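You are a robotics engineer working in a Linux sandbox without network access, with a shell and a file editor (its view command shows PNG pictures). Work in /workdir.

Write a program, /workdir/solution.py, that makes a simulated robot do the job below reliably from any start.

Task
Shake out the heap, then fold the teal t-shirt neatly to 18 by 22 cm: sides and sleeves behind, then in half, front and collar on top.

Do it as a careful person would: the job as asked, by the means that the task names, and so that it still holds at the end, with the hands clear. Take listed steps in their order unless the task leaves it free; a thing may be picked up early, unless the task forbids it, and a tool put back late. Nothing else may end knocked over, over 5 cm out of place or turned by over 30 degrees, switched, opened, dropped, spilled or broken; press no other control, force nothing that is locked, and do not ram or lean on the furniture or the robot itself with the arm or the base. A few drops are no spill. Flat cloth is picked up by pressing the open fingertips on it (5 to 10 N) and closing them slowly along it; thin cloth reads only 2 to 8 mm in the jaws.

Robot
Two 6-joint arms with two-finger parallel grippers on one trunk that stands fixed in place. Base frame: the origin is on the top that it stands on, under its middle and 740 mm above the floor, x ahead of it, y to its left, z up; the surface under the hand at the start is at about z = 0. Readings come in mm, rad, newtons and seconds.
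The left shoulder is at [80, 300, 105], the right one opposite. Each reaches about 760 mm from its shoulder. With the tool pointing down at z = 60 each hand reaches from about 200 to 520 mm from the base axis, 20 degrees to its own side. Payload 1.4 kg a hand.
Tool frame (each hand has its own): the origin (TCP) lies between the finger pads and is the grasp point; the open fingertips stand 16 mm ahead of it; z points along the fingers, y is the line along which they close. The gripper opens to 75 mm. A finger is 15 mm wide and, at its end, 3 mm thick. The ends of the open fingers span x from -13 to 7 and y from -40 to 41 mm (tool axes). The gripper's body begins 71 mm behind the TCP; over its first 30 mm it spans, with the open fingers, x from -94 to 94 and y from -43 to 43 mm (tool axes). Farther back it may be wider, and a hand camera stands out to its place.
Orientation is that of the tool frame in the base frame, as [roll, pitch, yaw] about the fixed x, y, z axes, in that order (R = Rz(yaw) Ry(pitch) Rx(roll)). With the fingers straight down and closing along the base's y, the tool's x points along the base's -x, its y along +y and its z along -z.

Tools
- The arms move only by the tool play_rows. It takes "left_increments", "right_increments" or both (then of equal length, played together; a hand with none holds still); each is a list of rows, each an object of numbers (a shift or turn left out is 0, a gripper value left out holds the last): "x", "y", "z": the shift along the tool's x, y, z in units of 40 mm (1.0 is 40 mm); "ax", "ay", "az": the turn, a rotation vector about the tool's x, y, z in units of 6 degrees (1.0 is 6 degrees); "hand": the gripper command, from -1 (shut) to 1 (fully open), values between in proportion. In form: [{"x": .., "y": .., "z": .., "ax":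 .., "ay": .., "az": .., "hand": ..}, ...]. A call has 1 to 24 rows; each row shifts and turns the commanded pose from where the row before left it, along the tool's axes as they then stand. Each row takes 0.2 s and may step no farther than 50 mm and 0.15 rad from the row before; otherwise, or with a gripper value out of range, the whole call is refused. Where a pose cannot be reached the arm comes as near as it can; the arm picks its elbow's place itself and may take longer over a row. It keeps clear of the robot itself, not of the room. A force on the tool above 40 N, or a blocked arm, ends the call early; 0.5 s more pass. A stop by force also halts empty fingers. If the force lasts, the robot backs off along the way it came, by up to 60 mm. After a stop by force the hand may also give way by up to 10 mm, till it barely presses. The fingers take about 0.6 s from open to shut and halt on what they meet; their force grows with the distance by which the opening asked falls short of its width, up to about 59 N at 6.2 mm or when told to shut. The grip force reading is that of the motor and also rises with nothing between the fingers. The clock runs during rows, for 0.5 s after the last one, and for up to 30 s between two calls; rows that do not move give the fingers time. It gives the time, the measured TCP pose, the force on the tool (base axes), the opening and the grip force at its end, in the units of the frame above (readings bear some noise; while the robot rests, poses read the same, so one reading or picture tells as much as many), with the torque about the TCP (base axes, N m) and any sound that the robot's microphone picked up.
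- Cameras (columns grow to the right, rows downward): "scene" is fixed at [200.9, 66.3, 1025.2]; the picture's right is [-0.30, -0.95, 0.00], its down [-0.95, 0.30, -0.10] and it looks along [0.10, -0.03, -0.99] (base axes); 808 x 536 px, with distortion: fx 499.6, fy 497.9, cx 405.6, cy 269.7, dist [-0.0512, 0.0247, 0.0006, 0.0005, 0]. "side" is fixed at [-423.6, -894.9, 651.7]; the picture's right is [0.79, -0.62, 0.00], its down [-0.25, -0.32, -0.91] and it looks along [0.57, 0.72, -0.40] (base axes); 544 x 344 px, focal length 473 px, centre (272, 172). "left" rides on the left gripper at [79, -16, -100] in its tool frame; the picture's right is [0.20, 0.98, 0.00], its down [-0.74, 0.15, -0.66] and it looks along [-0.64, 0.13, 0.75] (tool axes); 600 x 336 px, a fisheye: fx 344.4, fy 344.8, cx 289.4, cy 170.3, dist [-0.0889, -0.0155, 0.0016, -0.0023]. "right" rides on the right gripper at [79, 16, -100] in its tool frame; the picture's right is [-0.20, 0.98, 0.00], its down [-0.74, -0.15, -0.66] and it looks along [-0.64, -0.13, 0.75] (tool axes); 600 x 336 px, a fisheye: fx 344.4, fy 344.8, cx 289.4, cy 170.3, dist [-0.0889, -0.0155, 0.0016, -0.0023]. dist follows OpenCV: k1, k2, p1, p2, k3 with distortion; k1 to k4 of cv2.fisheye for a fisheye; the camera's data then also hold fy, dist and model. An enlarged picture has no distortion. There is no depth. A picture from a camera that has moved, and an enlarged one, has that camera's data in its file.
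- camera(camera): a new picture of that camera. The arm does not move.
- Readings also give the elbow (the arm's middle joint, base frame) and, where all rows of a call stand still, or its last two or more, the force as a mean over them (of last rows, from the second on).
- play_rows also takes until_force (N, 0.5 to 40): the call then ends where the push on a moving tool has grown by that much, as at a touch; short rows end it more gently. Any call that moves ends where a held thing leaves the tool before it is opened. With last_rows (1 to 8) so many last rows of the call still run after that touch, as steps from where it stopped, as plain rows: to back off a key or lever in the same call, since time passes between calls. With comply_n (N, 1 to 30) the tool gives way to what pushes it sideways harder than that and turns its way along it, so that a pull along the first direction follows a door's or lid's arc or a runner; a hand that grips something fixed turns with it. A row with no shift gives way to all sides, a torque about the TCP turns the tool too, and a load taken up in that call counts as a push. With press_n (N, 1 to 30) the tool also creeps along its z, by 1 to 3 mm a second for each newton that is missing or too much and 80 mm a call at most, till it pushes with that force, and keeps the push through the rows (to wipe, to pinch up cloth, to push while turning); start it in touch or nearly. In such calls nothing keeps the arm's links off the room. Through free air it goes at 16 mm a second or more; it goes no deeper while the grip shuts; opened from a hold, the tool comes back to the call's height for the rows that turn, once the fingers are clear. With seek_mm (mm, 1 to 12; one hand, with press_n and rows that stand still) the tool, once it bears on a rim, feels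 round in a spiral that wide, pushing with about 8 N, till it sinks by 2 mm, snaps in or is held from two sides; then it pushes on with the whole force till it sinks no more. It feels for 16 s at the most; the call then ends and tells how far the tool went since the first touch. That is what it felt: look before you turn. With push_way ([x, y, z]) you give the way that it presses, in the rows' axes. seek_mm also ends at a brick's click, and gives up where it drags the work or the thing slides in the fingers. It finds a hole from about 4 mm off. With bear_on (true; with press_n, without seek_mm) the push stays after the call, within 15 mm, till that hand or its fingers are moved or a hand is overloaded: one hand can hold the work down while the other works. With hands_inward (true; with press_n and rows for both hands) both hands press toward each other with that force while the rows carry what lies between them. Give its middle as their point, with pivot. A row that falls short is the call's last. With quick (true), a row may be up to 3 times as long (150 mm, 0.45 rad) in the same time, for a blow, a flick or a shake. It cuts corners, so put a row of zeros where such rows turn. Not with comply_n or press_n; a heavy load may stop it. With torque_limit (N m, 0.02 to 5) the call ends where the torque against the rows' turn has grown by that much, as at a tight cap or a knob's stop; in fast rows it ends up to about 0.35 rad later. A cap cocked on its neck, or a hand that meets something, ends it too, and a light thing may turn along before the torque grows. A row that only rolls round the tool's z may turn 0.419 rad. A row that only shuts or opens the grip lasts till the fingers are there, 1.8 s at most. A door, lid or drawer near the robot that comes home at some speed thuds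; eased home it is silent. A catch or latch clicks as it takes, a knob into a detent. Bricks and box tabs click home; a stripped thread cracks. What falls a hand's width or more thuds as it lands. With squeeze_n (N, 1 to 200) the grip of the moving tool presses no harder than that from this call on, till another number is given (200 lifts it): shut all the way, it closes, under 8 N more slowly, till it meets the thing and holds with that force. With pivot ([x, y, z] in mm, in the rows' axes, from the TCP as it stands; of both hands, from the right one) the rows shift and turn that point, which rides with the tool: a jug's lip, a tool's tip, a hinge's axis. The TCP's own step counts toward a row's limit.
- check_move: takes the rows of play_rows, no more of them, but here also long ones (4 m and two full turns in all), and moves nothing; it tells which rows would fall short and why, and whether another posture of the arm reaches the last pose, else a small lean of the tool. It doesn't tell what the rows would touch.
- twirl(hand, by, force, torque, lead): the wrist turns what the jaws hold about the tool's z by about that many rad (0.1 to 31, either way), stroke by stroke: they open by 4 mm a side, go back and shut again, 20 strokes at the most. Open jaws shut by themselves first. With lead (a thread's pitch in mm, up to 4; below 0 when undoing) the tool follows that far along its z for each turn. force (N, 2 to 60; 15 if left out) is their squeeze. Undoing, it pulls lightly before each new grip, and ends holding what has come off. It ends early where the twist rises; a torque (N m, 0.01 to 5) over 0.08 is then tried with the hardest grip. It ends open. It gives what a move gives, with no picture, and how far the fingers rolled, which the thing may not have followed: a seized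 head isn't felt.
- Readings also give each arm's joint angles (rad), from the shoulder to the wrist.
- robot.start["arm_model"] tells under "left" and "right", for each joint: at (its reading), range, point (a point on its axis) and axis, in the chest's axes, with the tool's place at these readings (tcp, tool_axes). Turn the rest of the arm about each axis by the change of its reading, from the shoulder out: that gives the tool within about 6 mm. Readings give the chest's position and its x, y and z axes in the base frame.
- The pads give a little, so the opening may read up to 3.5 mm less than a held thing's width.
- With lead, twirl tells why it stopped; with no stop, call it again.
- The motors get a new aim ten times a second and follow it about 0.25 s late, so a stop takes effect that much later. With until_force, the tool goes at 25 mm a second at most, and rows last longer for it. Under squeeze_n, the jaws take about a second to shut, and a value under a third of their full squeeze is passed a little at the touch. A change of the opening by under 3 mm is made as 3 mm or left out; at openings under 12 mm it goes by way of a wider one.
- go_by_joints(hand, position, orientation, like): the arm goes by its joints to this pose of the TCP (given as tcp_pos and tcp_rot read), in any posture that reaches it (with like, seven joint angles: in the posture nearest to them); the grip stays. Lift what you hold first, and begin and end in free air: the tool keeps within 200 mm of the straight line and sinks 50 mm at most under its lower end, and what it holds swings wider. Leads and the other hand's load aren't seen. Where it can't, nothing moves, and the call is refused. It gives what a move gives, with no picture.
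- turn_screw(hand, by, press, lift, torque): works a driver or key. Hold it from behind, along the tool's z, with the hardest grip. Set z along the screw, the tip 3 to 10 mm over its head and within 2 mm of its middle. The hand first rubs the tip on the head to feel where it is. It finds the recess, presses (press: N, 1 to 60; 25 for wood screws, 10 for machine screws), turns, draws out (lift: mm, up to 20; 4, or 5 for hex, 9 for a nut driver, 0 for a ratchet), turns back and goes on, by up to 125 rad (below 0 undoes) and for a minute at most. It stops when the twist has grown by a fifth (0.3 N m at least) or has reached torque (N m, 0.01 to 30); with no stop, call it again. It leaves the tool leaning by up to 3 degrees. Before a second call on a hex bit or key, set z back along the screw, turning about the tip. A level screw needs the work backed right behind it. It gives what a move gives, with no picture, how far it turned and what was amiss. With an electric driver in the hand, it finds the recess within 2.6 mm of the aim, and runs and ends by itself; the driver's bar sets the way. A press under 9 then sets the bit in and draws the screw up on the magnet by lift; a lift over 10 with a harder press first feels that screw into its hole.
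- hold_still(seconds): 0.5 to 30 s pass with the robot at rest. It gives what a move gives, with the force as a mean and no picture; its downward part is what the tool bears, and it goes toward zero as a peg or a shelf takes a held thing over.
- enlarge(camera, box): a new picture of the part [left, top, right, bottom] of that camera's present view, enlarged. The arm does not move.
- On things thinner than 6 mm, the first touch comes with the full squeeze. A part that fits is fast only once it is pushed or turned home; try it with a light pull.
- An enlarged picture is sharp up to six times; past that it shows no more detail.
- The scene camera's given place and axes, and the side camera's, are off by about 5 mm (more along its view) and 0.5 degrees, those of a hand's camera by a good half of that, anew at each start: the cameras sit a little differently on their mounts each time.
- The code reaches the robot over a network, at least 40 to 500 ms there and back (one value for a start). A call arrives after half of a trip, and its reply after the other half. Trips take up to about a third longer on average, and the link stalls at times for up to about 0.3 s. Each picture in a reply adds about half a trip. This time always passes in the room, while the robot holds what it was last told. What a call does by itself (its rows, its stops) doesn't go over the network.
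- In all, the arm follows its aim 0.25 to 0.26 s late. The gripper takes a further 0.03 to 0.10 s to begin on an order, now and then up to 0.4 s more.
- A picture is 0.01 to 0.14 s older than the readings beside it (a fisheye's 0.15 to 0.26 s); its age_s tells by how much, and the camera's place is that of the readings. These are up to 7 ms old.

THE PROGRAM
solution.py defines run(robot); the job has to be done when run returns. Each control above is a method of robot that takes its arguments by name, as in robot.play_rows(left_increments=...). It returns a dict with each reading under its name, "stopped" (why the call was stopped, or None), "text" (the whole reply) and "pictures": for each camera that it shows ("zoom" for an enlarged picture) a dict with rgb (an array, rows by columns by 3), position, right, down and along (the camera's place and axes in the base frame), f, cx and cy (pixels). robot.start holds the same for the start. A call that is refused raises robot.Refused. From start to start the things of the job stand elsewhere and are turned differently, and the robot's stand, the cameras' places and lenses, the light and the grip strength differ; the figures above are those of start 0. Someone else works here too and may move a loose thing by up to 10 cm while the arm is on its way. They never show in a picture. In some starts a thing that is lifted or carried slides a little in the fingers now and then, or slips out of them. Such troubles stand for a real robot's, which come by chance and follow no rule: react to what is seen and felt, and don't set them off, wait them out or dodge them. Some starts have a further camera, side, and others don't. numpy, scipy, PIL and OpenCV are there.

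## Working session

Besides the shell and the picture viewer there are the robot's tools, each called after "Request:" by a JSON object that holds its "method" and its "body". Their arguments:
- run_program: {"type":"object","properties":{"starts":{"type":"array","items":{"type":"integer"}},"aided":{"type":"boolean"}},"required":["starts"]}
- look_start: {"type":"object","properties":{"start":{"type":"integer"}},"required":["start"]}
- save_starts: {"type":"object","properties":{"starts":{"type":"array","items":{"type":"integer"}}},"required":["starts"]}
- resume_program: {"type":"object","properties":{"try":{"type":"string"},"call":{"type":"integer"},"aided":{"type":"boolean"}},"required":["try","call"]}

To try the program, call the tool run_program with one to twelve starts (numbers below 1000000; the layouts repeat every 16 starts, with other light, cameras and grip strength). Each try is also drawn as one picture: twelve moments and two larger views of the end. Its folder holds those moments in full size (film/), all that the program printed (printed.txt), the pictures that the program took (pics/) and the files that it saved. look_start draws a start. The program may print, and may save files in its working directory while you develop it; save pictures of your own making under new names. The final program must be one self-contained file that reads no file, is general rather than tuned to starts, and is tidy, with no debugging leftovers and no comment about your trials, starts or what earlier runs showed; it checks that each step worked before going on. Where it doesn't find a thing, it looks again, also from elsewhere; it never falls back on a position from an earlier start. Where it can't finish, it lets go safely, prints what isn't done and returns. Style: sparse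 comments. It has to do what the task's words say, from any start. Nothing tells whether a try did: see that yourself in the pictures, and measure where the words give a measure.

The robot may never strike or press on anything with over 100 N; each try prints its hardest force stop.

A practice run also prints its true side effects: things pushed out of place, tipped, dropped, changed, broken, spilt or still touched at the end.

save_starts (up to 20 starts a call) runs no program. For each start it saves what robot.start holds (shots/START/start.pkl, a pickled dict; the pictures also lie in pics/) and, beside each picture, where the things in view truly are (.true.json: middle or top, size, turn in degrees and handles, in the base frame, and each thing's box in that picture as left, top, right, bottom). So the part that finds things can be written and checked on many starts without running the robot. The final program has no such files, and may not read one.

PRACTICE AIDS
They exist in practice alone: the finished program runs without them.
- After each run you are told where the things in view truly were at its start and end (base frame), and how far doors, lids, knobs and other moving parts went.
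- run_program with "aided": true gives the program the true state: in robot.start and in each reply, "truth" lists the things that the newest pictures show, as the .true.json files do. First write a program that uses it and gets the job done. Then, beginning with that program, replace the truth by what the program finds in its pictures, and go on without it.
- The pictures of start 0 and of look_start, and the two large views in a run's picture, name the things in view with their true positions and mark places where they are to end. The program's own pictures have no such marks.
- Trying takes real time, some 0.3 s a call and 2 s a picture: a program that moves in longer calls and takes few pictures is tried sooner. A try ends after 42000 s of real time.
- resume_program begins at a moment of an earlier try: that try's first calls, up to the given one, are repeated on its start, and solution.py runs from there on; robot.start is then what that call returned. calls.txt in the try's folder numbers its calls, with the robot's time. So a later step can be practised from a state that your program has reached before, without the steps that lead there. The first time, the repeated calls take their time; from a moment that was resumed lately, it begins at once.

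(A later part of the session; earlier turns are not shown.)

```bash
cd /workdir && cat runs/029_start34/log.txt | cut -c1-260; cat dev/top.py dev/mont.py dev/fake3.py
```

```text
began 07:18:22 /workdir/runs/029_start34
#1 [1.7|4] survey l [295 411 165] e[5 1 0] F[1 0 0] o75.0 f0 t0 | r [ 292 -410  165] e[2 0 0] F[ 2 -1  2] o75.0 f0 t0
#2    v01_take_hold area 25668 print 0 open 0.19 top 97.0 [[201, 117, 2], [168, 66, 1], [158, 7, 1], [144, 161, 1], [144, 86, 61]]
    pinch left [143.55   8.57] closing -50 fingers [-0. -0. -1.]
#3 [5.8|33] grasp l [142  14  86] e[-2  6  1] F[-1  3 -2] o50.0 f0 t-0
#5 [7.7|76] grasp l [143   7  11] e[ 0 -1 18] F[-2 -1 12] o49.8 f0 t1
#6 [13.6|288] grasp l [152  -3  11] e[  9 -11  18] F[-1 -1  9] o3.2 f25 t4
#7 [18.6|431] take_tail l [ 255 -200  535] e[-5  0 -5] F[ 0  2 -3] o3.2 f24 t-1
#8 [21.9|525] take_tail l [279 311  98] e[-1  1  3] F[-2  0  0] o3.0 f24 t0
#9    v02_take_tail area 37734 print 0 open 0.29 top 133.0 [[285, -97, 12], [250, 10, 31], [277, 307, 87], [236, -22, 1], [268, 215, 3]]
    pinch right [294.01 -78.58] closing -158 fingers [-0.  0. -1.]
#10 [25.2|628] grasp r [291 -80  87] e[-3 -2  2] F[0 0 0] o40.1 f0 t0
#11 [26.7|676] grasp r [295 -76   5] e[ 0  3 12] F[-1  2  9] o39.7 f0 t-1
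#12 [32.6|859] grasp r [301 -72   5] e[ 6  8 12] F[-1  1  7] o2.5 f22 t-3
#13 [36.0|947] spread l [242 204 471] e[-3 -2  1] F[1 2 3] o3.0 f24 t-0 | r [ 243 -203  467] e[-2  2 -3] F[-1  2 -1] o2.3 f21 t-0
#14 [37.0|969] spread l [245 217 471] e[ 0 -5  1] F[ 0 -3  0] o3.2 f24 t-1 | r [ 245 -218  467] e[ 0  3 -3] F[-1  2 -4] o2.3 f21 t-0
#15 [38.2|993] spread l [248 228 472] e[ 3 -9  2] F[ 0 -5 -2] o3.2 f24 t-1 | r [ 243 -229  468] e[-2  9 -2] F[ 0  1 -2] o2.3 f21 t0
#16 [42.8|1109] spread l [346 212  59] e[-3 -6 -1] F[-2  0 -1] o3.2 f24 t-1 | r [ 349 -211   60] e[0 7 0] F[-4 -1 -1] o2.3 f21 t2
#17    v03_spread area 61389 print 1009 open 0.42 top 95.0 [[362, -224, 64], [245, -68, 15], [342, 210, 48], [186, -67, 1], [228, 145, 13]]
fit 0.7401725 218.63700168595125
#18 [45.5|1177] regrip r [ 402 -299  171] e[2 1 1] F[-5  1 -2] o59.9 f0 t-0
#19    v04_regrip area 64857 print 947 open 0.46 top 95.0 [[391, -204, 10], [255, -63, 14], [343, 211, 48], [186, -67, 1], [223, 148, 12]]
    pinch right [192.5  -69.39] closing 131 fingers [ 0.  0. -1.]
#20 [47.5|1229] grasp r [197 -68  88] e[4 1 3] F[0 1 1] o29.8 f0 t0
#21 [49.0|1266] grasp r [193 -64   2] e[3 4 9] F[1 0 7] o29.6 f0 t0
#22 [50.3|1296] grasp r [191 -63   2] e[1 5 9] F[1 1 7] o0.0 f45 t1
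#23 [52.0|1334] grasp r [197 -61   4] e[ 3  4 11] F[2 0 8] o29.8 f0 t-5
#24 [53.3|1367] grasp r [195 -61   2] e[1 4 9] F[0 1 8] o0.8 f59 t-4
#25 [55.9|1426] spread l [248 167 463] e[ 3  0 -7] F[ 1  0 -3] o3.0 f24 t-0 | r [ 246 -171  470] e[ 1 -3  0] F[-1  2 -2] o0.8 f59 t0
#26 [56.9|1448] spread l [249 181 467] e[ 4 -2 -3] F[-1 -1 -2] o3.0 f24 t0 | r [ 247 -184  471] e[ 2 -1  1] F[-2  2  2] o0.8 f59 t-0
#27 [57.8|1466] spread l [247 196 469] e[ 2 -4 -1] F[ 0 -1 -1] o3.0 f24 t0 | r [ 246 -197  470] e[1 3 0] F[-1  2 -2] o0.8 f59 t0
#28 [58.7|1486] spread l [248 210 468] e[ 3 -6 -2] F[ 0 -3  1] o3.2 f24 t-1 | r [ 245 -209  472] e[0 7 2] F[-1  3  0] o0.8 f59 t1
#29 [59.6|1503] spread l [249 221 468] e[  4 -10  -2] F[ 0 -4 -2] o3.2 f24 t-2 | r [ 241 -220  470] e[-4 12  0] F[-1  4  2] o0.8 f59 t1
#30 [64.1|1590] spread l [347 208  60] e[-2 -3  0] F[-2 -1 -1] o3.2 f24 t-1 | r [ 345 -204   56] e[-4  7 -4] F[-3 -1 -2] o0.8 f59 t2
#31    v05_spread area 56482 print 0 open 0.4 top 94.0 [[221, -156, 2], [193, 152, 13], [342, 205, 49], [343, -200, 33], [300, 52, 24]]
fit 0.96928966 210.7467944965063
#32 [67.4|1657] let_go l [290 413 158] e[ 0  3 -7] F[2 0 0] o75.0 f0 t1 | r [ 291 -410  161] e[ 1  0 -4] F[-1  1 -2] o75.0 f0 t-0
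#33    v06_take_hold area 64235 print 349 open 0.47 top 61.0 [[221, -156, 2], [193, 152, 13], [365, 218, 3], [357, -183, 4], [298, 50, 14]]
    pinch left [211.39 136.47] closing 48 fingers [ 0. -0. -1.]
    pinch right [ 233.15 -136.35] closing 138 fingers [ 0.  0. -1.]
#34 [69.9|1665] grasp l [208 140  87] e[-3  3  2] F[-2  3 -1] o40.1 f0 t-0 | r [ 231 -139   84] e[-2 -2 -1] F[-1 -1  0] o40.1 f0 t0
#36 [71.7|1683] grasp l [212 133   4] e[ 0 -4 11] F[ 0  0 10] o40.1 f0 t-0 | r [ 237 -133    1] e[4 4 8] F[2 1 8] o40.1 f0 t0
#37 [77.7|1876] grasp l [212 133   4] e[ 0 -4 11] F[ 0  0 10] o3.4 f10 t-1 | r [ 231 -131    1] e[-2  6  8] F[0 1 8] o2.1 f59 t2
#38 [81.7|1981] lay_by_hem l [327 135 491] e[-3 -3  1] F[-1  0 -5] o3.2 f9 t-0 | r [ 329 -139  488] e[-1 -1 -2] F[ 0  0 -4] o1.9 f59 t-0
#40 [88.4|2116] lay_by_hem l [ 88 130   8] e[ 4 -9 10] F[ 2 -1 11] o3.0 f8 t-1 | r [  85 -129    5] e[1 9 7] F[1 1 8] o1.7 f59 t1
#41    v07_lay_by_hem area 90225 print 0 open 0.76 top 15.0 [[95, -174, 0], [82, 149, 2], [409, 176, -28], [408, -154, -33], [420, 23, -88]]
#42 [92.0|2192] lay_by_hem l [287 410 165] e[-3  0  0] F[-3 -1 -3] o75.0 f0 t1 | r [ 288 -413  164] e[-2 -3 -1] F[-2  1 -2] o74.9 f0 t-0
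#43    v08_lay_by_hem area 107724 print 4 open 0.78 top 16.0 [[86, -167, 2], [74, 140, 9], [408, 176, -29], [404, -155, -33], [414, 21, -88]]
flat? [78.  -3.5] [1.   0.04] 428.0 155.12385586891224 0.6567089338766863 182.49894523030997
#45    v09_fold_side area 107705 print 0 open 0.78 top 16.0 [[86, -167, 2], [74, 140, 9], [408, 176, -29], [404, -155, -33], [414, 21, -88]]
frame [78.   -3.45] [1.   0.04] 428.0
   edge {'left': np.float64(178.44515630149684), 'right': np.float64(156.29164863864185)} line {'left': 87.0, 'right': 87.0}
    pinch left [364.16 182.65] closing 51 fingers [ 0.16 -0.14 -0.98]
    pinch right [116.49 146.66] closing 94 fingers [-0.28 -0.06 -0.96]
#48 [96.2|2207] grasp l [361 187  59] e[-3  4 -1] F[-2  2  0] o35.9 f0 t-1 | r [123 153  55] e[ 6  6 -5] F[-3 -7 -2] o35.7 f0 t4
#50 [97.8|2224] grasp l [367 180   5] e[ 4  0 12] F[1 1 9] o35.9 f0 t-0 | r [114 152   8] e[ 3  5 15] F[1 2 5] o35.7 f0 t-1
#51 [99.7|2273] grasp l [365 176   3] e[ 1 -5 10] F[-1  0  8] o1.5 f54 t-1 | r [111 154   6] e[ 0  6 17] F[1 2 5] o1.7 f59 t-0
#52 [102.3|2337] fold_side l [365  59  27] e[-4  1  2] F[-2  3  0] o1.5 f54 t5 | r [121  45  27] e[ 5  4 -1] F[1 3 0] o1.7 f59 t43
#53 [105.9|2398] fold_side l [289 409 162] e[-1 -1 -3] F[-2 -1 -2] o75.0 f0 t0 | r [ 293 -409  165] e[3 1 0] F[-2  2 -2] o74.9 f0 t0
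#54    v10_fold_side area 82933 print 0 open 0.6 top 51.0 [[90, -175, 2], [85, 50, 25], [401, 123, 23], [401, -155, -38], [419, 32, -82]]
frame [69.96 -9.59] [1.   0.07] 428.0
   crease left [ 73.  74.  74.  75.  76.  76.  77.  78.  80.  81.  81.  95. 107. 115. 109.]
setback: the left side is not folded straight
#56 [108.2|2406] let_go l [289 410 162] e[-1  0 -3] F[-1 -1 -2] o75.0 f0 t0 | r [ 293 -409  165] e[3 1 0] F[-2  0 -1] o74.9 f0 t0
#57    v11_take_hold area 82920 print 0 open 0.6 top 51.0 [[90, -175, 2], [85, 50, 25], [401, 123, 23], [401, -155, -38], [419, 32, -82]]
    pinch left [ 354.82 -140.49] closing -15 fingers [-0.12 -0.45 -0.88]
#58 [111.9|2417] grasp l [ 358 -141   86] e[4 0 1] F[-3  3 -1] o50.0 f0 t1
#60 [113.7|2439] grasp l [ 358 -150   15] e[ 6 -7 22] F[ 2 -1  9] o50.0 f0 t2
#61 [119.6|2616] grasp l [ 361 -153   15] e[  8 -11  22] F[ 1 -2  6] o4.4 f20 t3
#62 [124.3|2742] take_tail l [ 262 -197  541] e[2 3 1] F[ 0  1 -1] o4.2 f19 t-0
#63 [127.6|2826] take_tail l [279 309  99] e[-1 -1  4] F[1 0 1] o4.2 f18 t0
#64    v12_take_tail area 45289 print 0 open 0.31 top 118.0 [[302, 90, 15], [163, -37, 11], [230, 50, 13], [292, 295, 18], [271, 193, 2]]
    pinch right [165.69 -15.99] closing 136 fingers [ 0.  0. -1.]
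#65 [130.1|2907] grasp r [168 -18  85] e[ 2 -2  0] F[-1 -4 -1] o39.7 f0 t0
#66 [131.6|2950] grasp r [166 -12   3] e[ 3  3 10] F[1 0 7] o39.5 f0 t1
#67 [132.9|2983] grasp r [165 -12   3] e[ 2  4 10] F[1 1 6] o1.1 f59 t1
#68 [135.9|3052] spread l [242 184 469] e[-3 -1 -1] F[-1 -1  3] o4.2 f19 t-0 | r [ 245 -185  471] e[0 0 1] F[-2  2  3] o0.9 f59 t0
#69 [136.8|3075] spread l [247 195 468] e[ 2 -6 -2] F[-1 -2 -2] o4.2 f18 t-0 | r [ 247 -197  473] e[2 4 3] F[-2  3 -1] o0.9 f59 t0
#70 [137.8|3101] spread l [248 207 469] e[  3 -10  -1] F[ 0 -4  0] o4.2 f19 t-1 | r [ 244 -208  472] e[-1  9  2] F[ 0  0 -1] o0.9 f59 t1
#71 [142.4|3212] spread l [348 192  59] e[-1 -6 -1] F[-3  0 -1] o4.2 f18 t-1 | r [ 353 -193   62] e[4 5 2] F[-2  0 -1] o0.9 f59 t2
#72    v13_spread area 60924 print 22 open 0.44 top 77.0 [[231, 22, 2], [348, -193, 62], [174, -21, 1], [325, 203, 1], [183, 174, 22]]
fit 0.7698574 197.6590262084532
#73 [145.1|3276] regrip r [ 399 -299  169] e[-1  1 -1] F[-4  0 -4] o60.0 f0 t-0
#74    v14_regrip area 65281 print 7 open 0.47 top 77.0 [[229, 25, 2], [393, -175, 13], [174, -21, 1], [325, 203, 1], [183, 181, 17]]
    pinch right [171.13 -26.99] closing 135 fingers [ 0.  0. -1.]
#75 [147.4|3326] grasp r [172 -30  86] e[ 1 -3  1] F[-1 -2 -1] o30.0 f0 t0
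#76 [148.9|3379] grasp r [171 -23   2] e[2 3 9] F[3 0 8] o30.0 f0 t0
#77 [150.2|3406] grasp r [168 -20   2] e[-1  6  9] F[0 1 4] o0.0 f51 t1
#78 [151.9|3441] grasp r [174 -18   4] e[ 1  5 11] F[2 1 7] o29.8 f0 t-4
#79 [153.2|3474] grasp r [174 -19   3] e[ 0  4 10] F[1 1 3] o1.3 f59 t-4
#80 [155.9|3538] spread l [245 146 465] e[ 0 -3 -5] F[ 1  3 -5] o4.2 f18 t-0 | r [ 243 -146  472] e[-2  2  2] F[-1  2  0] o1.3 f59 t-0
#81 [156.9|3558] spread l [243 160 467] e[-2 -4 -3] F[-2 -2  0] o4.2 f19 t-0 | r [ 243 -161  467] e[-2  3 -3] F[0 0 2] o1.3 f59 t-0
#82 [157.8|3577] spread l [247 170 469] e[  2 -10  -1] F[ 0 -4  1] o4.4 f19 t-1 | r [ 243 -172  467] e[-2  8 -3] F[-1  4  0] o1.3 f59 t0
#83 [162.2|3678] spread l [348 157  62] e[-1 -4  2] F[-2  0 -1] o4.2 f19 t-1 | r [ 343 -157   59] e[-6  4 -1] F[-1  0 -1] o1.1 f59 t2
#84    v15_spread area 26300 print 26 open 0.24 top 80.0 [[326, 166, 4], [300, -115, 2], [355, -181, 16], [350, 182, 1], [289, 49, 31]]
fit 0.6408162 161.01353462744237
#85 [165.5|3756] let_go r [ 290 -410  160] e[ 0  0 -5] F[-2  0 -2] o74.7 f0 t-0
#86 [170.1|3864] take_tail l [ 264 -197  544] e[4 3 4] F[-1  1 -2] o4.0 f18 t-1
#87 [173.4|3935] take_tail l [281 311 101] e[1 1 6] F[ 0 -1  0] o4.0 f18 t0
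#88    v16_take_tail area 39330 print 0 open 0.29 top 119.0 [[174, 113, 20], [337, 10, 2], [194, -1, 4], [290, 318, 17], [272, 207, 3]]
    pinch right [184.   17.9] closing 175 fingers [ 0.  0. -1.]
#89 [176.3|4042] grasp r [182  17  87] e[-2 -1  2] F[-2 -4 -2] o39.7 f0 t0
#90 [177.8|4097] grasp r [185  23   3] e[-1  6 10] F[0 3 8] o39.5 f0 t-0
#91 [183.7|4290] grasp r [185  23   3] e[-1  6 10] F[0 2 5] o2.1 f21 t-0
#92 [185.6|4339] let_go l [289 410 163] e[-1  0 -2] F[-4 -2 -3] o75.0 f0 t0
#93 [190.1|4433] take_tail r [261 199 544] e[ 1 -1  4] F[ 0  0 -1] o1.9 f21 t-1
   ! ['stopped in row 12 (right hand): the held thing left the tool; the commanded pose is now the measured one']
#94 [193.1|4498] take_tail r [ 280 -257  136] e[0 0 0] F[0 0 1] o0.0 f0 t1
setback: a move ended early: stopped in row 12 (right hand): the held thing left the tool; the commanded pose is now the measured one
#95 [195.2|4514] let_go l [289 410 163] e[-1  0 -2] F[0 1 0] o75.0 f0 t0 | r [ 289 -410  166] e[-1  0  1] F[-2  2 -2] o74.9 f0 t0
#96    v17_take_hold area 41508 print 0 open 0.31 top 58.0 [[354, 240, 2], [316, 112, 10], [302, -216, 1], [257, 121, 1], [303, 28, 18]]
    pinch left [ 288.8  -186.16] closing -23 fingers [-0.18 -0.43 -0.88]
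#97 [199.1|4528] grasp l [ 291 -186   82] e[ 2  0 -3] F[-4  6 -1] o50.0 f0 t2
#99 [200.9|4554] grasp l [ 287 -189   17] e[ 0 -2 24] F[ 1 -1  9] o50.2 f1 t1
#100 [202.6|4603] grasp l [ 285 -194   18] e[-2 -7 25] F[1 0 7] o4.6 f59 t1
#101 [207.2|4726] take_tail l [ 259 -201  535] e[-1 -1 -5] F[ 0  2 -3] o4.4 f59 t-0
#102 [210.5|4815] take_tail l [281 311  98] e[1 1 3] F[2 0 0] o4.4 f59 t1
#103    v18_take_tail area 44389 print 0 open 0.31 top 127.0 [[247, -50, 9], [301, 140, 10], [298, 332, 84], [221, -63, 3], [232, 160, 16]]
    pinch right [228.27 -55.3 ] closing 160 fingers [ 0.  0. -1.]
#104 [213.0|4887] grasp r [226 -58  82] e[-2 -2 -3] F[-1 -3 -2] o39.9 f0 t0
#105 [214.5|4928] grasp r [229 -53   2] e[0 3 9] F[0 1 9] o39.9 f0 t-0
#106 [220.4|5078] grasp r [224 -53   2] e[-4  2  9] F[0 2 6] o2.1 f11 t1
#107 [223.0|5135] spread l [243 196 461] e[-2 -2 -9] F[-1  0  1] o4.4 f59 t-0 | r [ 242 -197  471] e[-3  1  1] F[-1  2 -1] o2.1 f10 t0
#108 [224.1|5161] spread l [245 207 466] e[ 0 -7 -4] F[ 0  0 -1] o4.4 f59 t-0 | r [ 244 -210  469] e[-1  4 -1] F[0 3 1] o2.1 f10 t0
#109 [225.3|5186] spread l [246 219 468] e[  1 -11  -2] F[1 0 0] o4.4 f59 t-1 | r [ 241 -220  469] e[-4 10 -1] F[-1  3  2] o2.3 f12 t1
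#110 [229.9|5278] spread l [347 206  57] e[-2 -4 -3] F[-4  0 -1] o4.4 f59 t-0 | r [ 351 -205   59] e[ 2  4 -1] F[-2 -1 -1] o2.1 f10 t3
#111    v19_spread area 65260 print 0 open 0.46 top 88.0 [[211, -136, 7], [193, 153, 4], [372, 221, 43], [365, -208, 49], [303, 34, 2]]
fit 0.8925142 209.61912996681698
#112 [233.1|5325] let_go l [289 408 159] e[-1 -2 -6] F[ 0 -2 -3] o74.9 f0 t1 | r [ 290 -411  159] e[ 0 -1 -6] F[ 1  0 -1] o75.0 f0 t-0
#113    v20_take_hold area 71336 print 0 open 0.51 top 42.0 [[213, -136, 8], [188, 155, 3], [386, 250, 1], [365, -176, 11], [300, 49, 2]]
    pinch left [190.64 136.22] closing 50 fingers [ 0. -0. -1.]
    pinch right [ 216.83 -106.92] closing 140 fingers [ 0.16  0.19 -0.97]
#114 [235.8|5333] grasp l [187 140  77] e[-4  4 -8] F[-2  2  0] o39.7 f0 t-0 | r [ 216 -107   88] e[-1 -1  3] F[0 0 0] o40.1 f0 t-0
#116 [237.6|5352] grasp l [190 135   6] e[-1 -2 13] F[ 0 -1 15] o39.7 f0 t-0 | r [ 218 -106   10] e[ 1  1 17] F[ 0 -1 16] o39.9 f0 t-0
#117 [243.5|5496] grasp l [189 135   6] e[-2 -1 13] F[ 0 -1 16] o7.6 f28 t-0 | r [209 -99  11] e[-7  8 18] F[-2 -1 14] o2.9 f18 t3
    ? arms apart (9, 'row', 2, 'balls', 5, 5)
#118 [247.7|5565] lay_by_hem l [328 122 490] e[-2 -2  0] F[ 0  0 -3] o7.2 f26 t0 | r [ 328 -120  486] e[-2  3 -4] F[ 0  0 -4] o2.7 f17 t-0
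    ? arms apart (-9, 'row', 24, 'balls', 5, 5)
#120 [254.3|5662] lay_by_hem l [ 90 118  11] e[ 6 -5 13] F[ 4 -1 17] o7.0 f24 t1 | r [  85 -117    5] e[1 7 7] F[1 1 8] o2.7 f17 t1
#121    v21_lay_by_hem area 93251 print 0 open 0.76 top 27.0 [[142, -141, 1], [83, 136, 0], [338, 249, 14], [378, -180, 7], [422, 20, -27]]
    ? arms apart (-9, 'row', 0, 'balls', 5, 5)
#122 [258.1|5700] lay_by_hem l [288 411 162] e[-2  1 -3] F[-2 -2 -2] o75.0 f0 t1 | r [ 289 -412  164] e[-1 -2 -1] F[-4  1 -3] o74.7 f0 t-0
#123    v22_lay_by_hem area 111918 print 0 open 0.78 top 26.0 [[144, -139, 2], [70, 127, 2], [338, 249, 14], [378, -180, 7], [422, 20, -27]]
flat? [82.44 -0.49] [1.   0.07] 428.0 153.9900865389015 38.80209756856213 138.4678158130507
#125    v23_take_hold area 111947 print 0 open 0.78 top 26.0 [[144, -139, 2], [70, 127, 2], [338, 249, 14], [378, -180, 7], [422, 20, -27]]
    pinch left [ 361.41 -176.38] closing 45 fingers [ 0.33 -0.33 -0.88]
#126 [262.1|5712] grasp l [ 360 -174   79] e[-2  3 -6] F[-4  7 -3] o50.0 f0 t-0
Traceback (most recent call last):
  File "solution.py", line 1128, in run
    try: experiment(Spy(robot))
         ~~~~~~~~~~^^^^^^^^^^^^
  File "solution.py", line 1149, in experiment
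    full_run(robot)
    ~~~~~~~~^^^^^^^
  File "solution.py", line 1039, in run
    stage()
    ~~~~~^^
  File "solution.py", line 743, in shake_out
    self.take_hold()
    ~~~~~~~~~~~~~~^^
  File "solution.py", line 771, in take_hold
    return self.pinch({side: lobe}, 50, view)
           ~~~~~~~~~~^^^^^^^^^^^^^^^^^^^^^^^^
  File "solution.py", line 701, in pinch
    self.grasp([grip] + grips, seen)
    ~~~~~~~~~~^^^^^^^^^^^^^^^^^^^^^^
  File "solution.py", line 1108, in grasp
    return _grasp(self, poses, *a)
  File "solution.py", line 713, in grasp
    arms.move(*steps, self.raised(poses, 22, pace=50), self.raised(poses, -7, rows=2))
    ~~~~~~~~~^^^^^^^^^^^^^^^^^^^^^^^^^^^^^^^^^^^^^^^^^^^^^^^^^^^^^^^^^^^^^^^^^^^^^^^^^
  File "solution.py", line 1066, in move
    if self.state['clock'] > LIMIT[0]: raise Timeout()
                                       ^^^^^^^^^^^^^^^
<run_path>.Timeout

"""metric top views with a grid from saved zooms: top.py out.png cols pkl..."""
import sys,pickle,os
exec(open('/workdir/dev/part1.py').read())
def top(f,k=1.15,x0=30,x1=570,y=240):
    d=pickle.load(open(f,'rb')); run=os.path.dirname(f); no=int(run.split('_start')[-1])
    pic=d.get('zoom',d['scene']); ov=Overhead(d['scene'])
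    first=sorted(g for g in os.listdir(run) if g.endswith('.pkl'))[0]
    X,Y=np.meshgrid(np.arange(x1,x0,-1/k),np.arange(y,-y,-1/k),indexing='ij')
    got={}
    class O(Overhead):
        def set_up(s,p,shift,scale): got['c']=shift,scale; Overhead.set_up(s,p,shift,scale)
    O(pickle.load(open(os.path.join(run,first),'rb'))['scene']); shift,scale=got['c']
    z=(X+1j*Y)*scale+shift; P=np.dstack([z.real,z.imag,np.full(X.shape,8.)])
    im=cv2.remap(d['scene']['rgb'],project(d['scene'],P),None,cv2.INTER_CUBIC)
    if 'zoom' in d: cv2.remap(pic['rgb'],project(pic,P),None,cv2.INTER_CUBIC,dst=im,borderMode=cv2.BORDER_TRANSPARENT)
    im=np.ascontiguousarray(im[...,::-1])
    for x in range(50,x1,50):
        for yy in range(-200,201,50): cv2.drawMarker(im,(int((y-yy)*k),int((x1-x)*k)),(0,0,255) if yy==0 or x%100==0 and yy%100==0 else (0,0,0),cv2.MARKER_CROSS,5)
        if x%100==0: cv2.putText(im,str(x),(2,int((x1-x)*k)+4),0,.4,(0,0,160))
    cv2.putText(im,os.path.basename(run)+'/'+os.path.basename(f)[:-4],(2,12),0,.45,(0,0,255)); return im
ims=[top(f) for f in sys.argv[3:]]; c=int(sys.argv[2]); ims+=[ims[0]*0]*(-len(ims)%c)
cv2.imwrite(sys.argv[1],np.vstack([np.hstack(ims[i:i+c]) for i in range(0,len(ims),c)]))
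import sys,cv2,numpy as np,os
def mont(files,out,cols=4,w=480):
    ims=[]
    for f in files:
        im=cv2.imread(f) if isinstance(f,str) else f
        s=w/im.shape[1]; im=cv2.resize(im,(w,int(im.shape[0]*s)),interpolation=cv2.INTER_AREA if s<1 else cv2.INTER_CUBIC)
        if isinstance(f,str): cv2.putText(im,f.replace('runs/','').replace('/workdir/','').replace('pics/','')[:-4],(4,14),0,0.45,(0,0,255),1)
        ims.append(im)
    rows=[]
    for i in range(0,len(ims),cols):
        r=ims[i:i+cols]; h=max(x.shape[0] for x in r)
        r=[np.pad(x,((0,h-x.shape[0]),(0,0),(0,0))) for x in r]; r+=[r[0]*0]*(cols-len(r)); rows.append(np.hstack(r))
    cv2.imwrite(out,np.vstack(rows))
if __name__=='__main__': mont(sys.argv[4:],sys.argv[1],int(sys.argv[2]),int(sys.argv[3]))
"""kinematic stand-in that feeds given saved pictures in turn: fake3.py START pkl..."""
import sys,os,pickle,runpy,numpy as np
sys.path.insert(0,'/workdir/dev')
from fake import Fake
class F(Fake):
    def camera(s,camera):
        f=sys._getframe(1); names=[]
        while f: names.append(f.f_code.co_name); f=f.f_back
        if 'grasp' not in names: s.i+=1
        d=pickle.load(open(s.files[min(s.i,len(s.files)-1)],'rb'))
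        r=s.reply(); r['pictures'][camera]=d['scene']; s.t+=.3; return r
    def reply(s):
        r=Fake.reply(s); tip={k:s.p[k]+s.R[k]@[-3,0,16] for k in s.p}
        for k in s.p: r[k+'_tcp_pos'][2]+=max(0,2-tip[k][2])
        return r
no=int(sys.argv[1]); files=[os.path.abspath(f) for f in sys.argv[2:]]
d=f'/tmp/fake/x_start{no}'; os.makedirs(d,exist_ok=True); os.chdir(d)
r=F(no%16); r.i=-1; r.files=files; r.start['pictures']['scene']=pickle.load(open(files[0],'rb'))['scene']
runpy.run_path('/workdir/solution.py')['run'](r); print(open('log.txt').read())
```

```bash
cd /workdir && python3 dev/top.py /tmp/a.png 3 runs/029_start34/v0[689]*.pkl runs/029_start34/v10*.pkl runs/029_start50/v0[89]*.pkl runs/029_start50/v10*.pkl && python3 dev/mont.py /tmp/b.png 6 320 runs/029_start24/v1*.jpg runs/029_start24/v2*.jpg runs/029_start22/v2[1-5]*.jpg; grep -n "" runs/029_start50/log.txt | sed -n 48,80p | cut -c1-240
```

```text
48:#43    v08_lay_by_hem area 106252 print 0 open 0.77 top 18.0 [[84, -163, 2], [66, 148, 8], [408, 180, -17], [406, -167, -41], [414, 24, -87]]
49:flat? [77.93 -8.48] [1.   0.06] 428.0 153.9112281302736 1.3421713602021725 177.99723289841668
50:#45    v09_fold_side area 106249 print 0 open 0.77 top 18.0 [[84, -163, 2], [66, 148, 8], [408, 180, -17], [406, -167, -41], [414, 24, -87]]
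51:frame [77.77 -8.68] [1.   0.06] 428.0
52:   edge {'left': np.float64(176.14744659729865), 'right': np.float64(155.57614885239755)} line {'left': 87.0, 'right': 87.0}
53:    pinch left [363.87 180.49] closing 53 fingers [ 0.17 -0.14 -0.98]
54:    pinch right [113.57 141.39] closing 95 fingers [-0.29 -0.1  -0.95]
55:#48 [104.8|2437] grasp l [359 184  60] e[-5  4  0] F[-3  2 -1] o35.9 f0 t-1 | r [118 151  60] e[ 5 10  0] F[-2 -7 -3] o35.9 f0 t5
56:#50 [107.0|2457] grasp l [366 179   4] e[ 3  0 11] F[-1  1  8] o35.9 f0 t-0 | r [114 154   8] e[ 4 13 15] F[-1 -4  4] o35.9 f0 t-0
57:#51 [109.5|2526] grasp l [364 175   5] e[ 0 -4 12] F[0 1 8] o2.1 f53 t-2 | r [112 155   6] e[ 2 13 17] F[ 0 -6  3] o1.7 f59 t-0
58:#52 [112.3|2606] fold_side l [364  63  27] e[-7  3  2] F[-2  2  0] o2.1 f51 t5 | r [122  43  28] e[6 4 0] F[2 2 0] o1.7 f59 t43
59:#53 [116.1|2670] fold_side l [290 410 165] e[0 0 0] F[-2 -2 -3] o75.0 f0 t0 | r [ 290 -409  166] e[0 1 1] F[-2  2 -3] o74.5 f0 t0
60:#54    v10_fold_side area 83267 print 0 open 0.6 top 31.0 [[88, -170, 2], [92, 71, 23], [416, 85, 16], [405, -164, -43], [416, 29, -84]]
61:frame [ 75.77 -12.65] [1.   0.07] 428.0
62:   crease left [ 88.  90.  84.  89.  89.  90.  90.  89.  89.  89.  88.  84.  92. 102.  71.]
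63:   edge {'right': np.float64(183.12610810096663), 'left': np.float64(155.37418712111244)} line {'right': np.float64(85.0233134713264), 'left': np.float64(84.72222310555144)}
64:    pinch right [ 387.12 -168.63] closing 135 fingers [ 0.15  0.16 -0.98]
65:    pinch left [ 131.33 -156.37] closing 93 fingers [-0.29  0.03 -0.96]
66:#57 [120.8|2684] grasp l [ 134 -155   61] e[3 2 1] F[-2  6 -2] o35.9 f0 t-2 | r [ 384 -172   60] e[-3 -3  0] F[-3 -2 -1] o35.7 f0 t0
67:    ? arms apart (14, 'row', 0, 'balls', 6, 9)
68:#59 [123.2|2708] grasp l [ 130 -158   12] e[ 2 -2 19] F[-1  2  7] o35.9 f0 t1 | r [ 391 -167    7] e[ 4  0 14] F[ 2  0 10] o35.5 f0 t-0
69:#60 [124.8|2746] grasp l [ 129 -157   13] e[ 1  0 20] F[0 2 4] o2.7 f59 t1 | r [ 399 -171    7] e[12 -4 14] F[ 2 -1  8] o0.0 f46 t-2
70:    ? arms apart (11, 'row', 0, 'balls', 5, 4)
71:   ! ['right hand out of reach, approached as far as the arm can: row 1 (row 1: the arm would meet the other arm; short by 4.0 mm and 0.0 rad)']
72:#61 [125.9|2775] grasp r [ 384 -171   19] e[0 0 0] F[ 0  0 -2] o0.0 f46 t1
73:setback: a move ended early: right hand out of reach, approached as far as the arm can: row 1
74:    ? arms apart (14, 'row', 0, 'balls', 5, 4)
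75:#62 [130.3|2843] let_go l [291 407 166] e[ 1 -3  1] F[-2 -1 -3] o75.0 f0 t-0 | r [ 292 -407  167] e[2 3 2] F[0 0 0] o74.5 f0 t2
76:#63    v11_fold_side area 82573 print 0 open 0.6 top 31.0 [[92, -169, 2], [91, 52, 14], [415, 83, 15], [404, -165, -45], [412, 25, -83]]
77:frame [ 74.75 -15.57] [1.   0.04] 428.0
78:   crease left [ 82.  78.  82.  87.  90.  92.  93.  94.  95.  95.  94.  94. 105. 115.  77.]
79:setback: the left side is not folded straight
80:#65 [133.5|2854] let_go l [290 407 165] e[ 0 -3  0] F[-1 -1 -2] o75.0 f0 t-0 | r [ 291 -409  167] e[1 1 2] F[ 0  0 -1] o74.5 f0 t2
```

View /tmp/a.png

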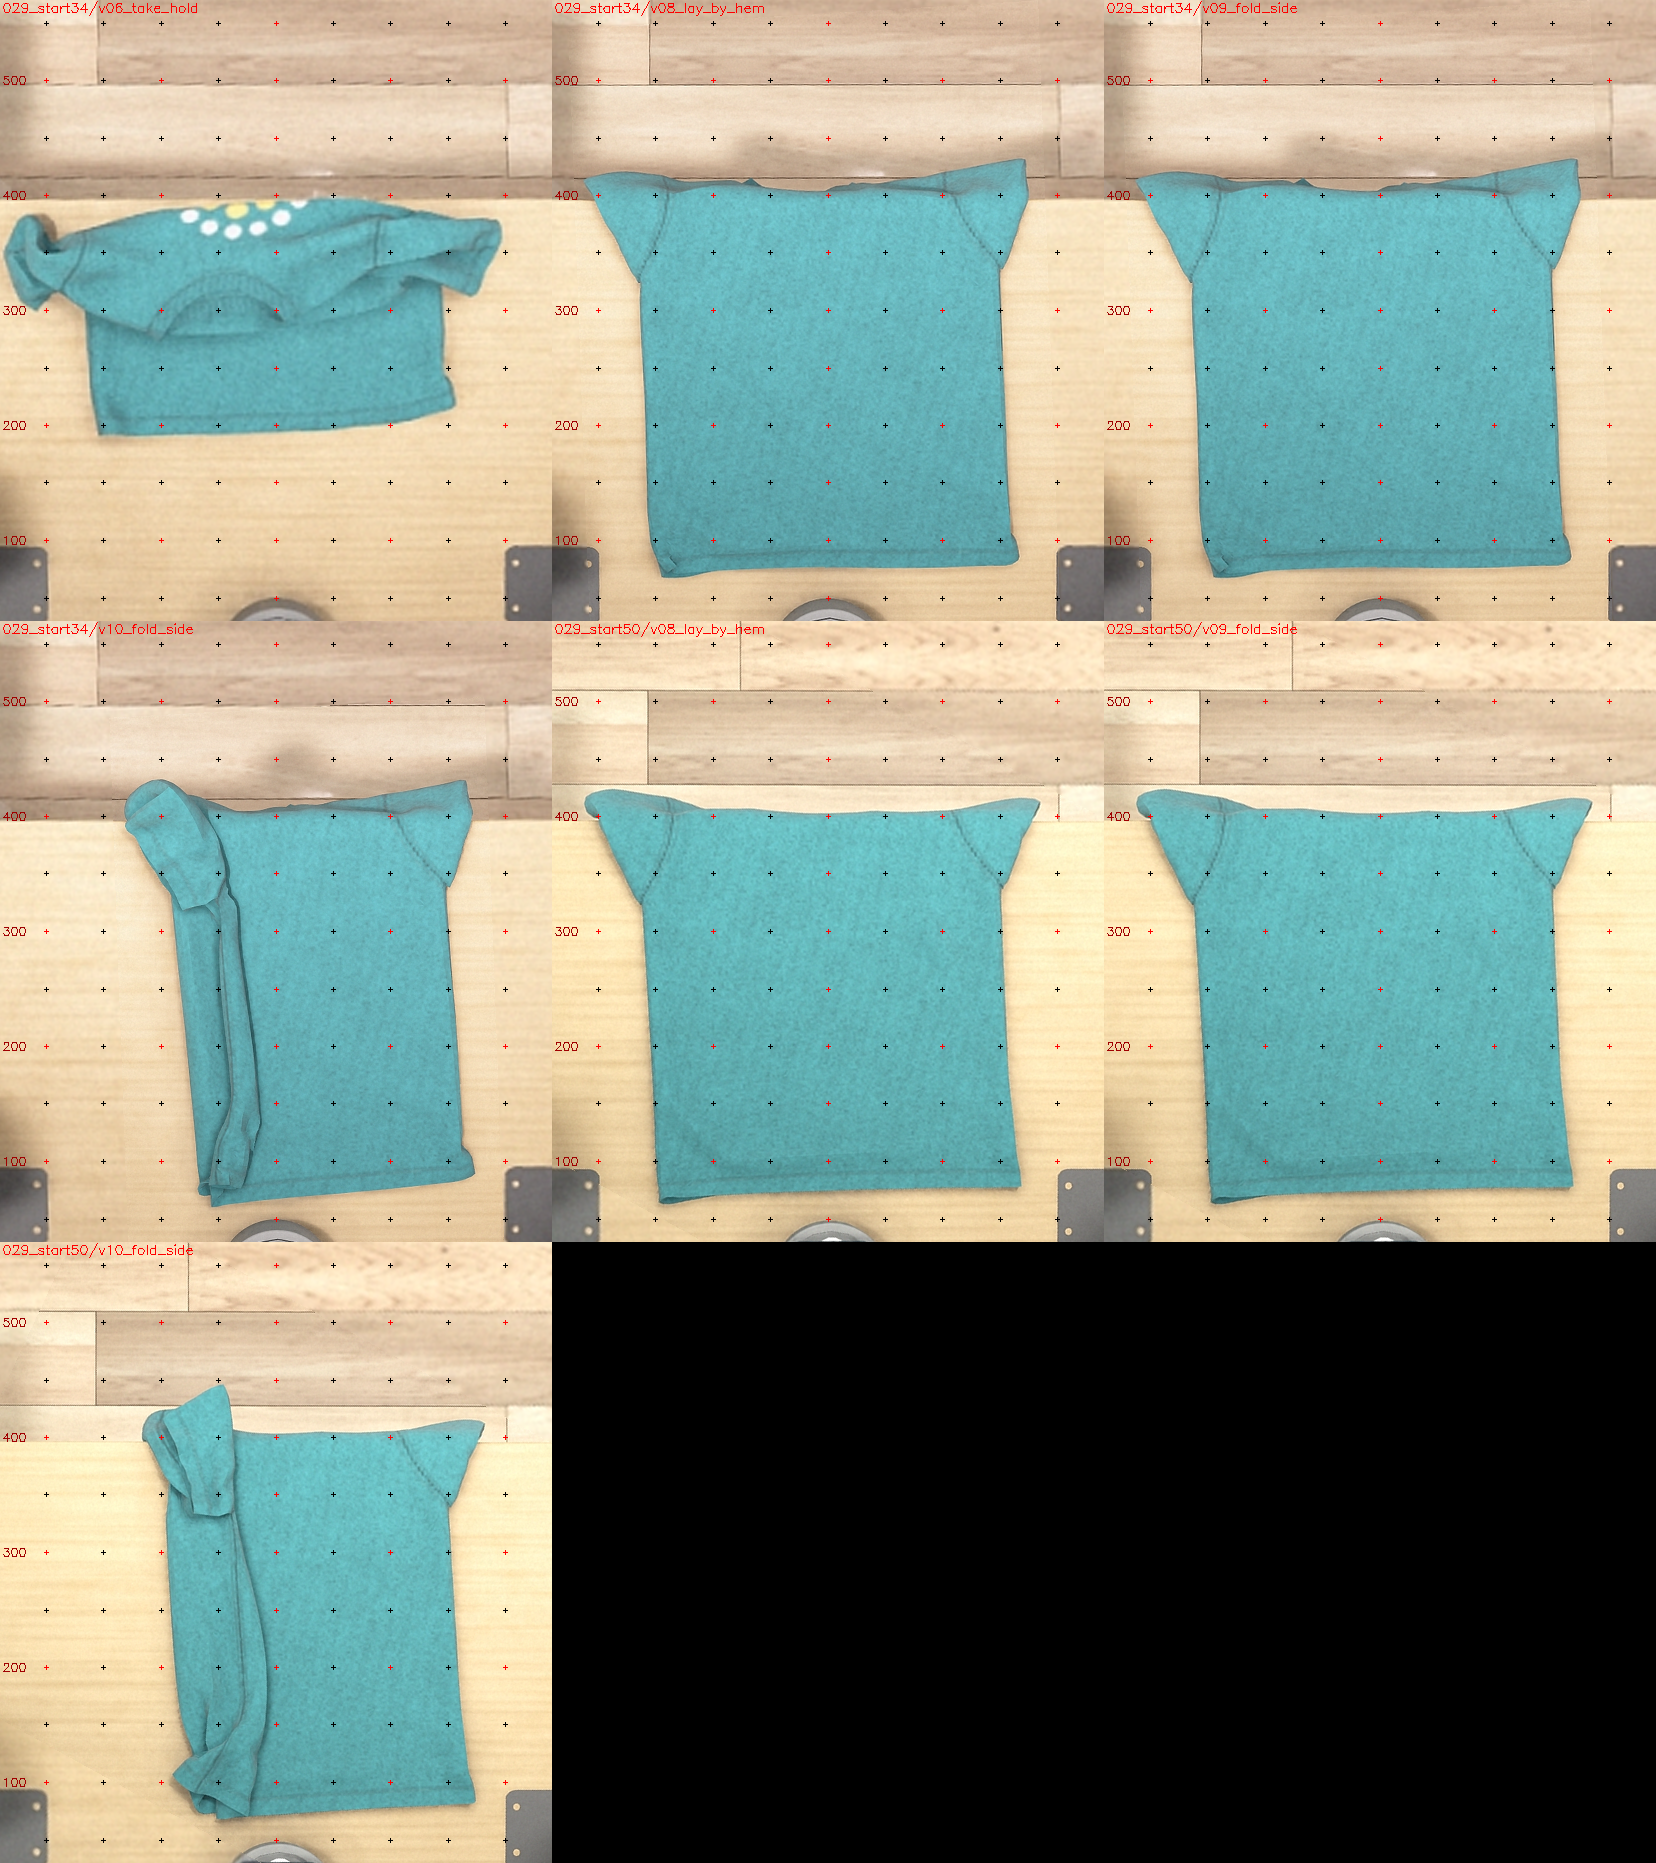

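View /tmp/b.png

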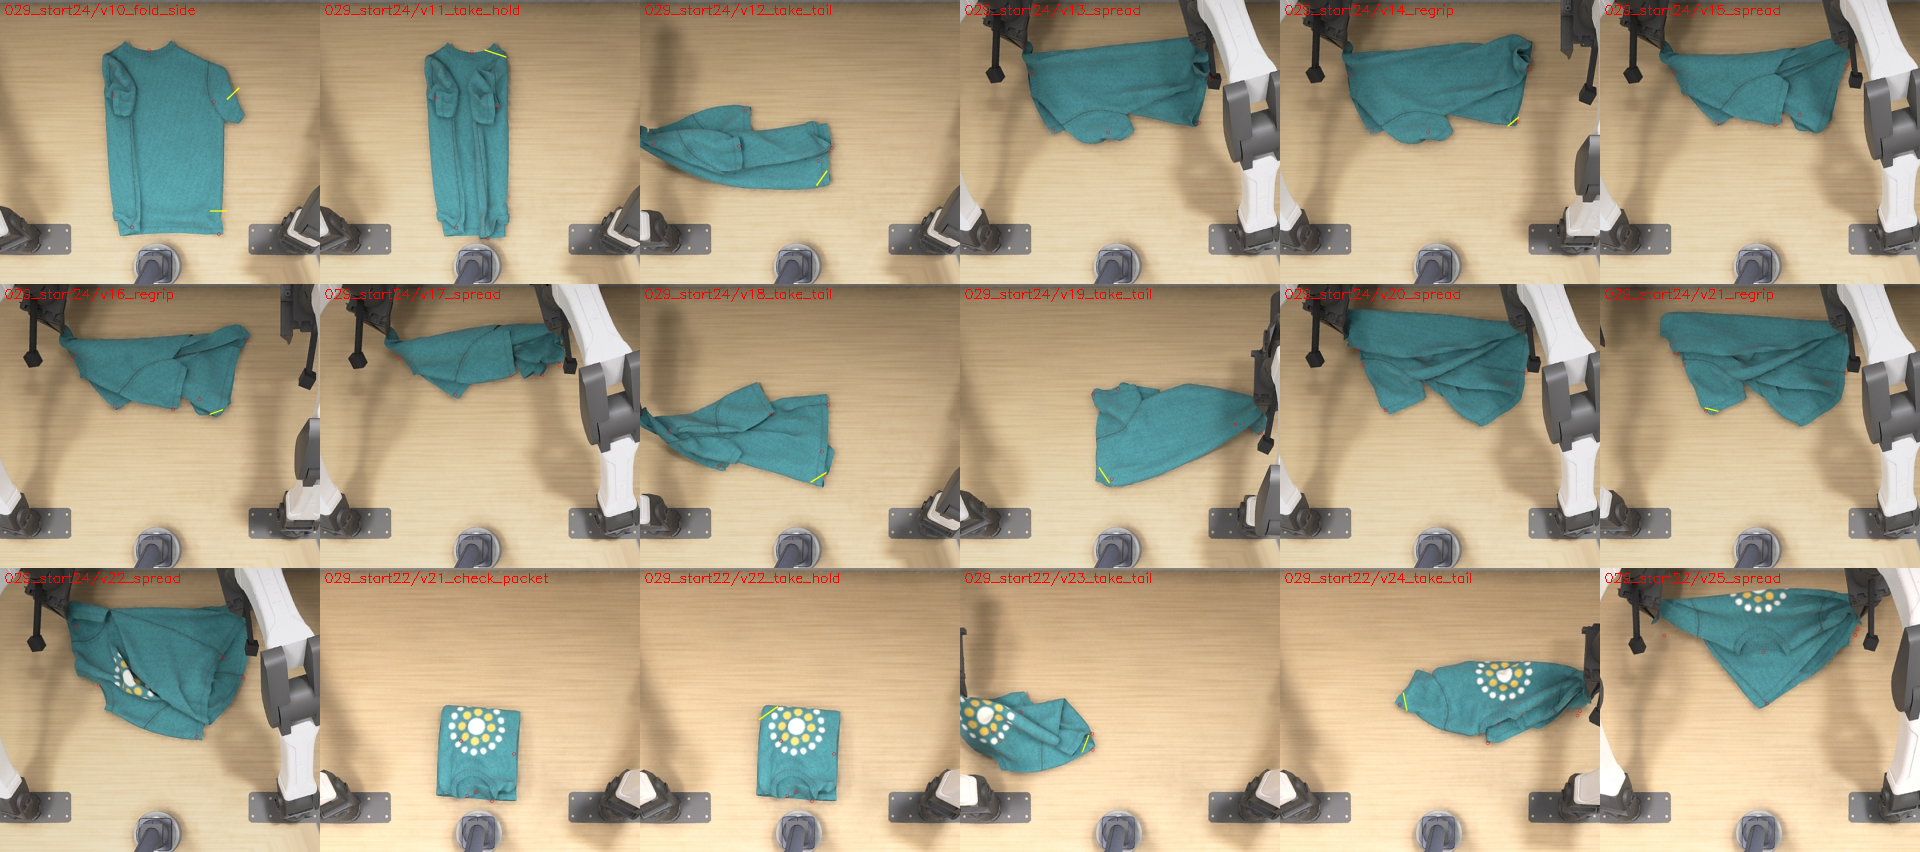

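```bash
cd /workdir && python3 dev/top.py /tmp/a.png 4 runs/029_start{21,22,26,35}/v19*.pkl runs/029_start{21,22,26,35}/v21*.pkl; for s in 21 22 26 35; do grep -E "crease|hem \[|folded|edge" runs/029_start$s/log.txt | cut -c1-200; done; cat runs/029_start21/printed.txt | head -30
```

```text
   edge {'left': np.float64(180.06727312071027), 'right': np.float64(156.57523557895277)} line {'left': 87.0, 'right': 87.0}
   crease left [89. 89. 89. 89. 89. 89. 89. 88. 89. 90. 88. 85. 84. 84. 85. 82.]
   edge {'right': np.float64(240.36361800376542), 'left': np.float64(155.09207604224588)} line {'right': np.float64(88.19915218074466), 'left': np.float64(84.2458899701053)}
   crease left [83. 84. 85. 85. 86. 86. 87. 88. 89. 89. 87. 86. 86. 89. 89.]
   crease right [84. 84. 84. 85. 87. 88. 89. 90. 89. 88. 86. 86. 87. 89. 89.]
hem [ 98.23 -18.76] [1.   0.06]
folded 193.09237670898438 223.05392456054688 0.952379571956074 5225 69.00724599634447
The shirt is shaken out and folded.
   edge {'left': np.float64(194.59833364472584), 'right': np.float64(152.22716755650268)} line {'left': 87.0, 'right': 87.0}
   crease left [80. 81. 81. 80. 80. 80. 80. 80. 80. 79. 80. 81. 82. 81. 81. 80.]
   edge {'right': np.float64(187.83543473868522), 'left': np.float64(151.99538333252954)} line {'right': np.float64(92.0), 'left': np.float64(92.0)}
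   crease left [86. 88. 87. 87. 85. 86. 85. 85. 84. 85. 85. 86. 87. 87. 86. 84.]
   crease right [85. 85. 86. 87. 88. 88. 89. 88. 87. 85. 83. 84. 85. 86. 86. 83.]
hem [99.   -2.15] [1.   0.03]
folded 179.17825317382812 207.06793212890625 0.9817780959260869 6071 79.63039620647382
   edge {'left': np.float64(175.684712189038), 'right': np.float64(151.30951288088585)} line {'left': 87.0, 'right': 87.0}
   crease left [97. 97. 95. 94. 92. 89. 87. 84. 84. 82. 79. 77. 77. 78. 79.]
   edge {'right': np.float64(191.88341686507147), 'left': np.float64(148.2432294352754)} line {'right': np.float64(92.0), 'left': np.float64(80.0)}
   crease left [86. 88. 88. 86. 85. 84. 83. 82. 81. 80. 78. 78. 79. 82. 83. 85.]
   crease right [87. 86. 86. 85. 85. 84. 84. 83. 82. 81. 79. 78. 78. 78. 77. 75.]
hem [ 97.67 -12.96] [1.   0.09]
folded 183.0 211.0 0.9598580788853495 6742 77.07788269017254
The shirt is shaken out and folded.
   edge {'left': np.float64(181.79596319429967), 'right': np.float64(151.3790885710763)} line {'left': 87.0, 'right': 87.0}
   crease left [90. 91. 91. 91. 90. 91. 91. 91. 90. 87. 85. 83. 84. 84. 85. 84.]
   edge {'right': np.float64(198.31023909696253), 'left': np.float64(152.19228089874787)} line {'right': np.float64(88.25914783814629), 'left': np.float64(82.17813718639582)}
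   crease left [85. 86. 87. 87. 88. 89. 90. 90. 89. 87. 87. 87. 88. 90. 91. 90.]
   crease right [88. 88. 86. 87. 83. 87. 88. 88. 89. 88. 87. 88. 90. 91. 91. 90.]
hem [98.94 -9.94] [1.   0.05]
folded 193.49009704589844 213.47193908691406 0.9715115705095149 6440 78.40918313565064
The shirt is shaken out and folded.
```

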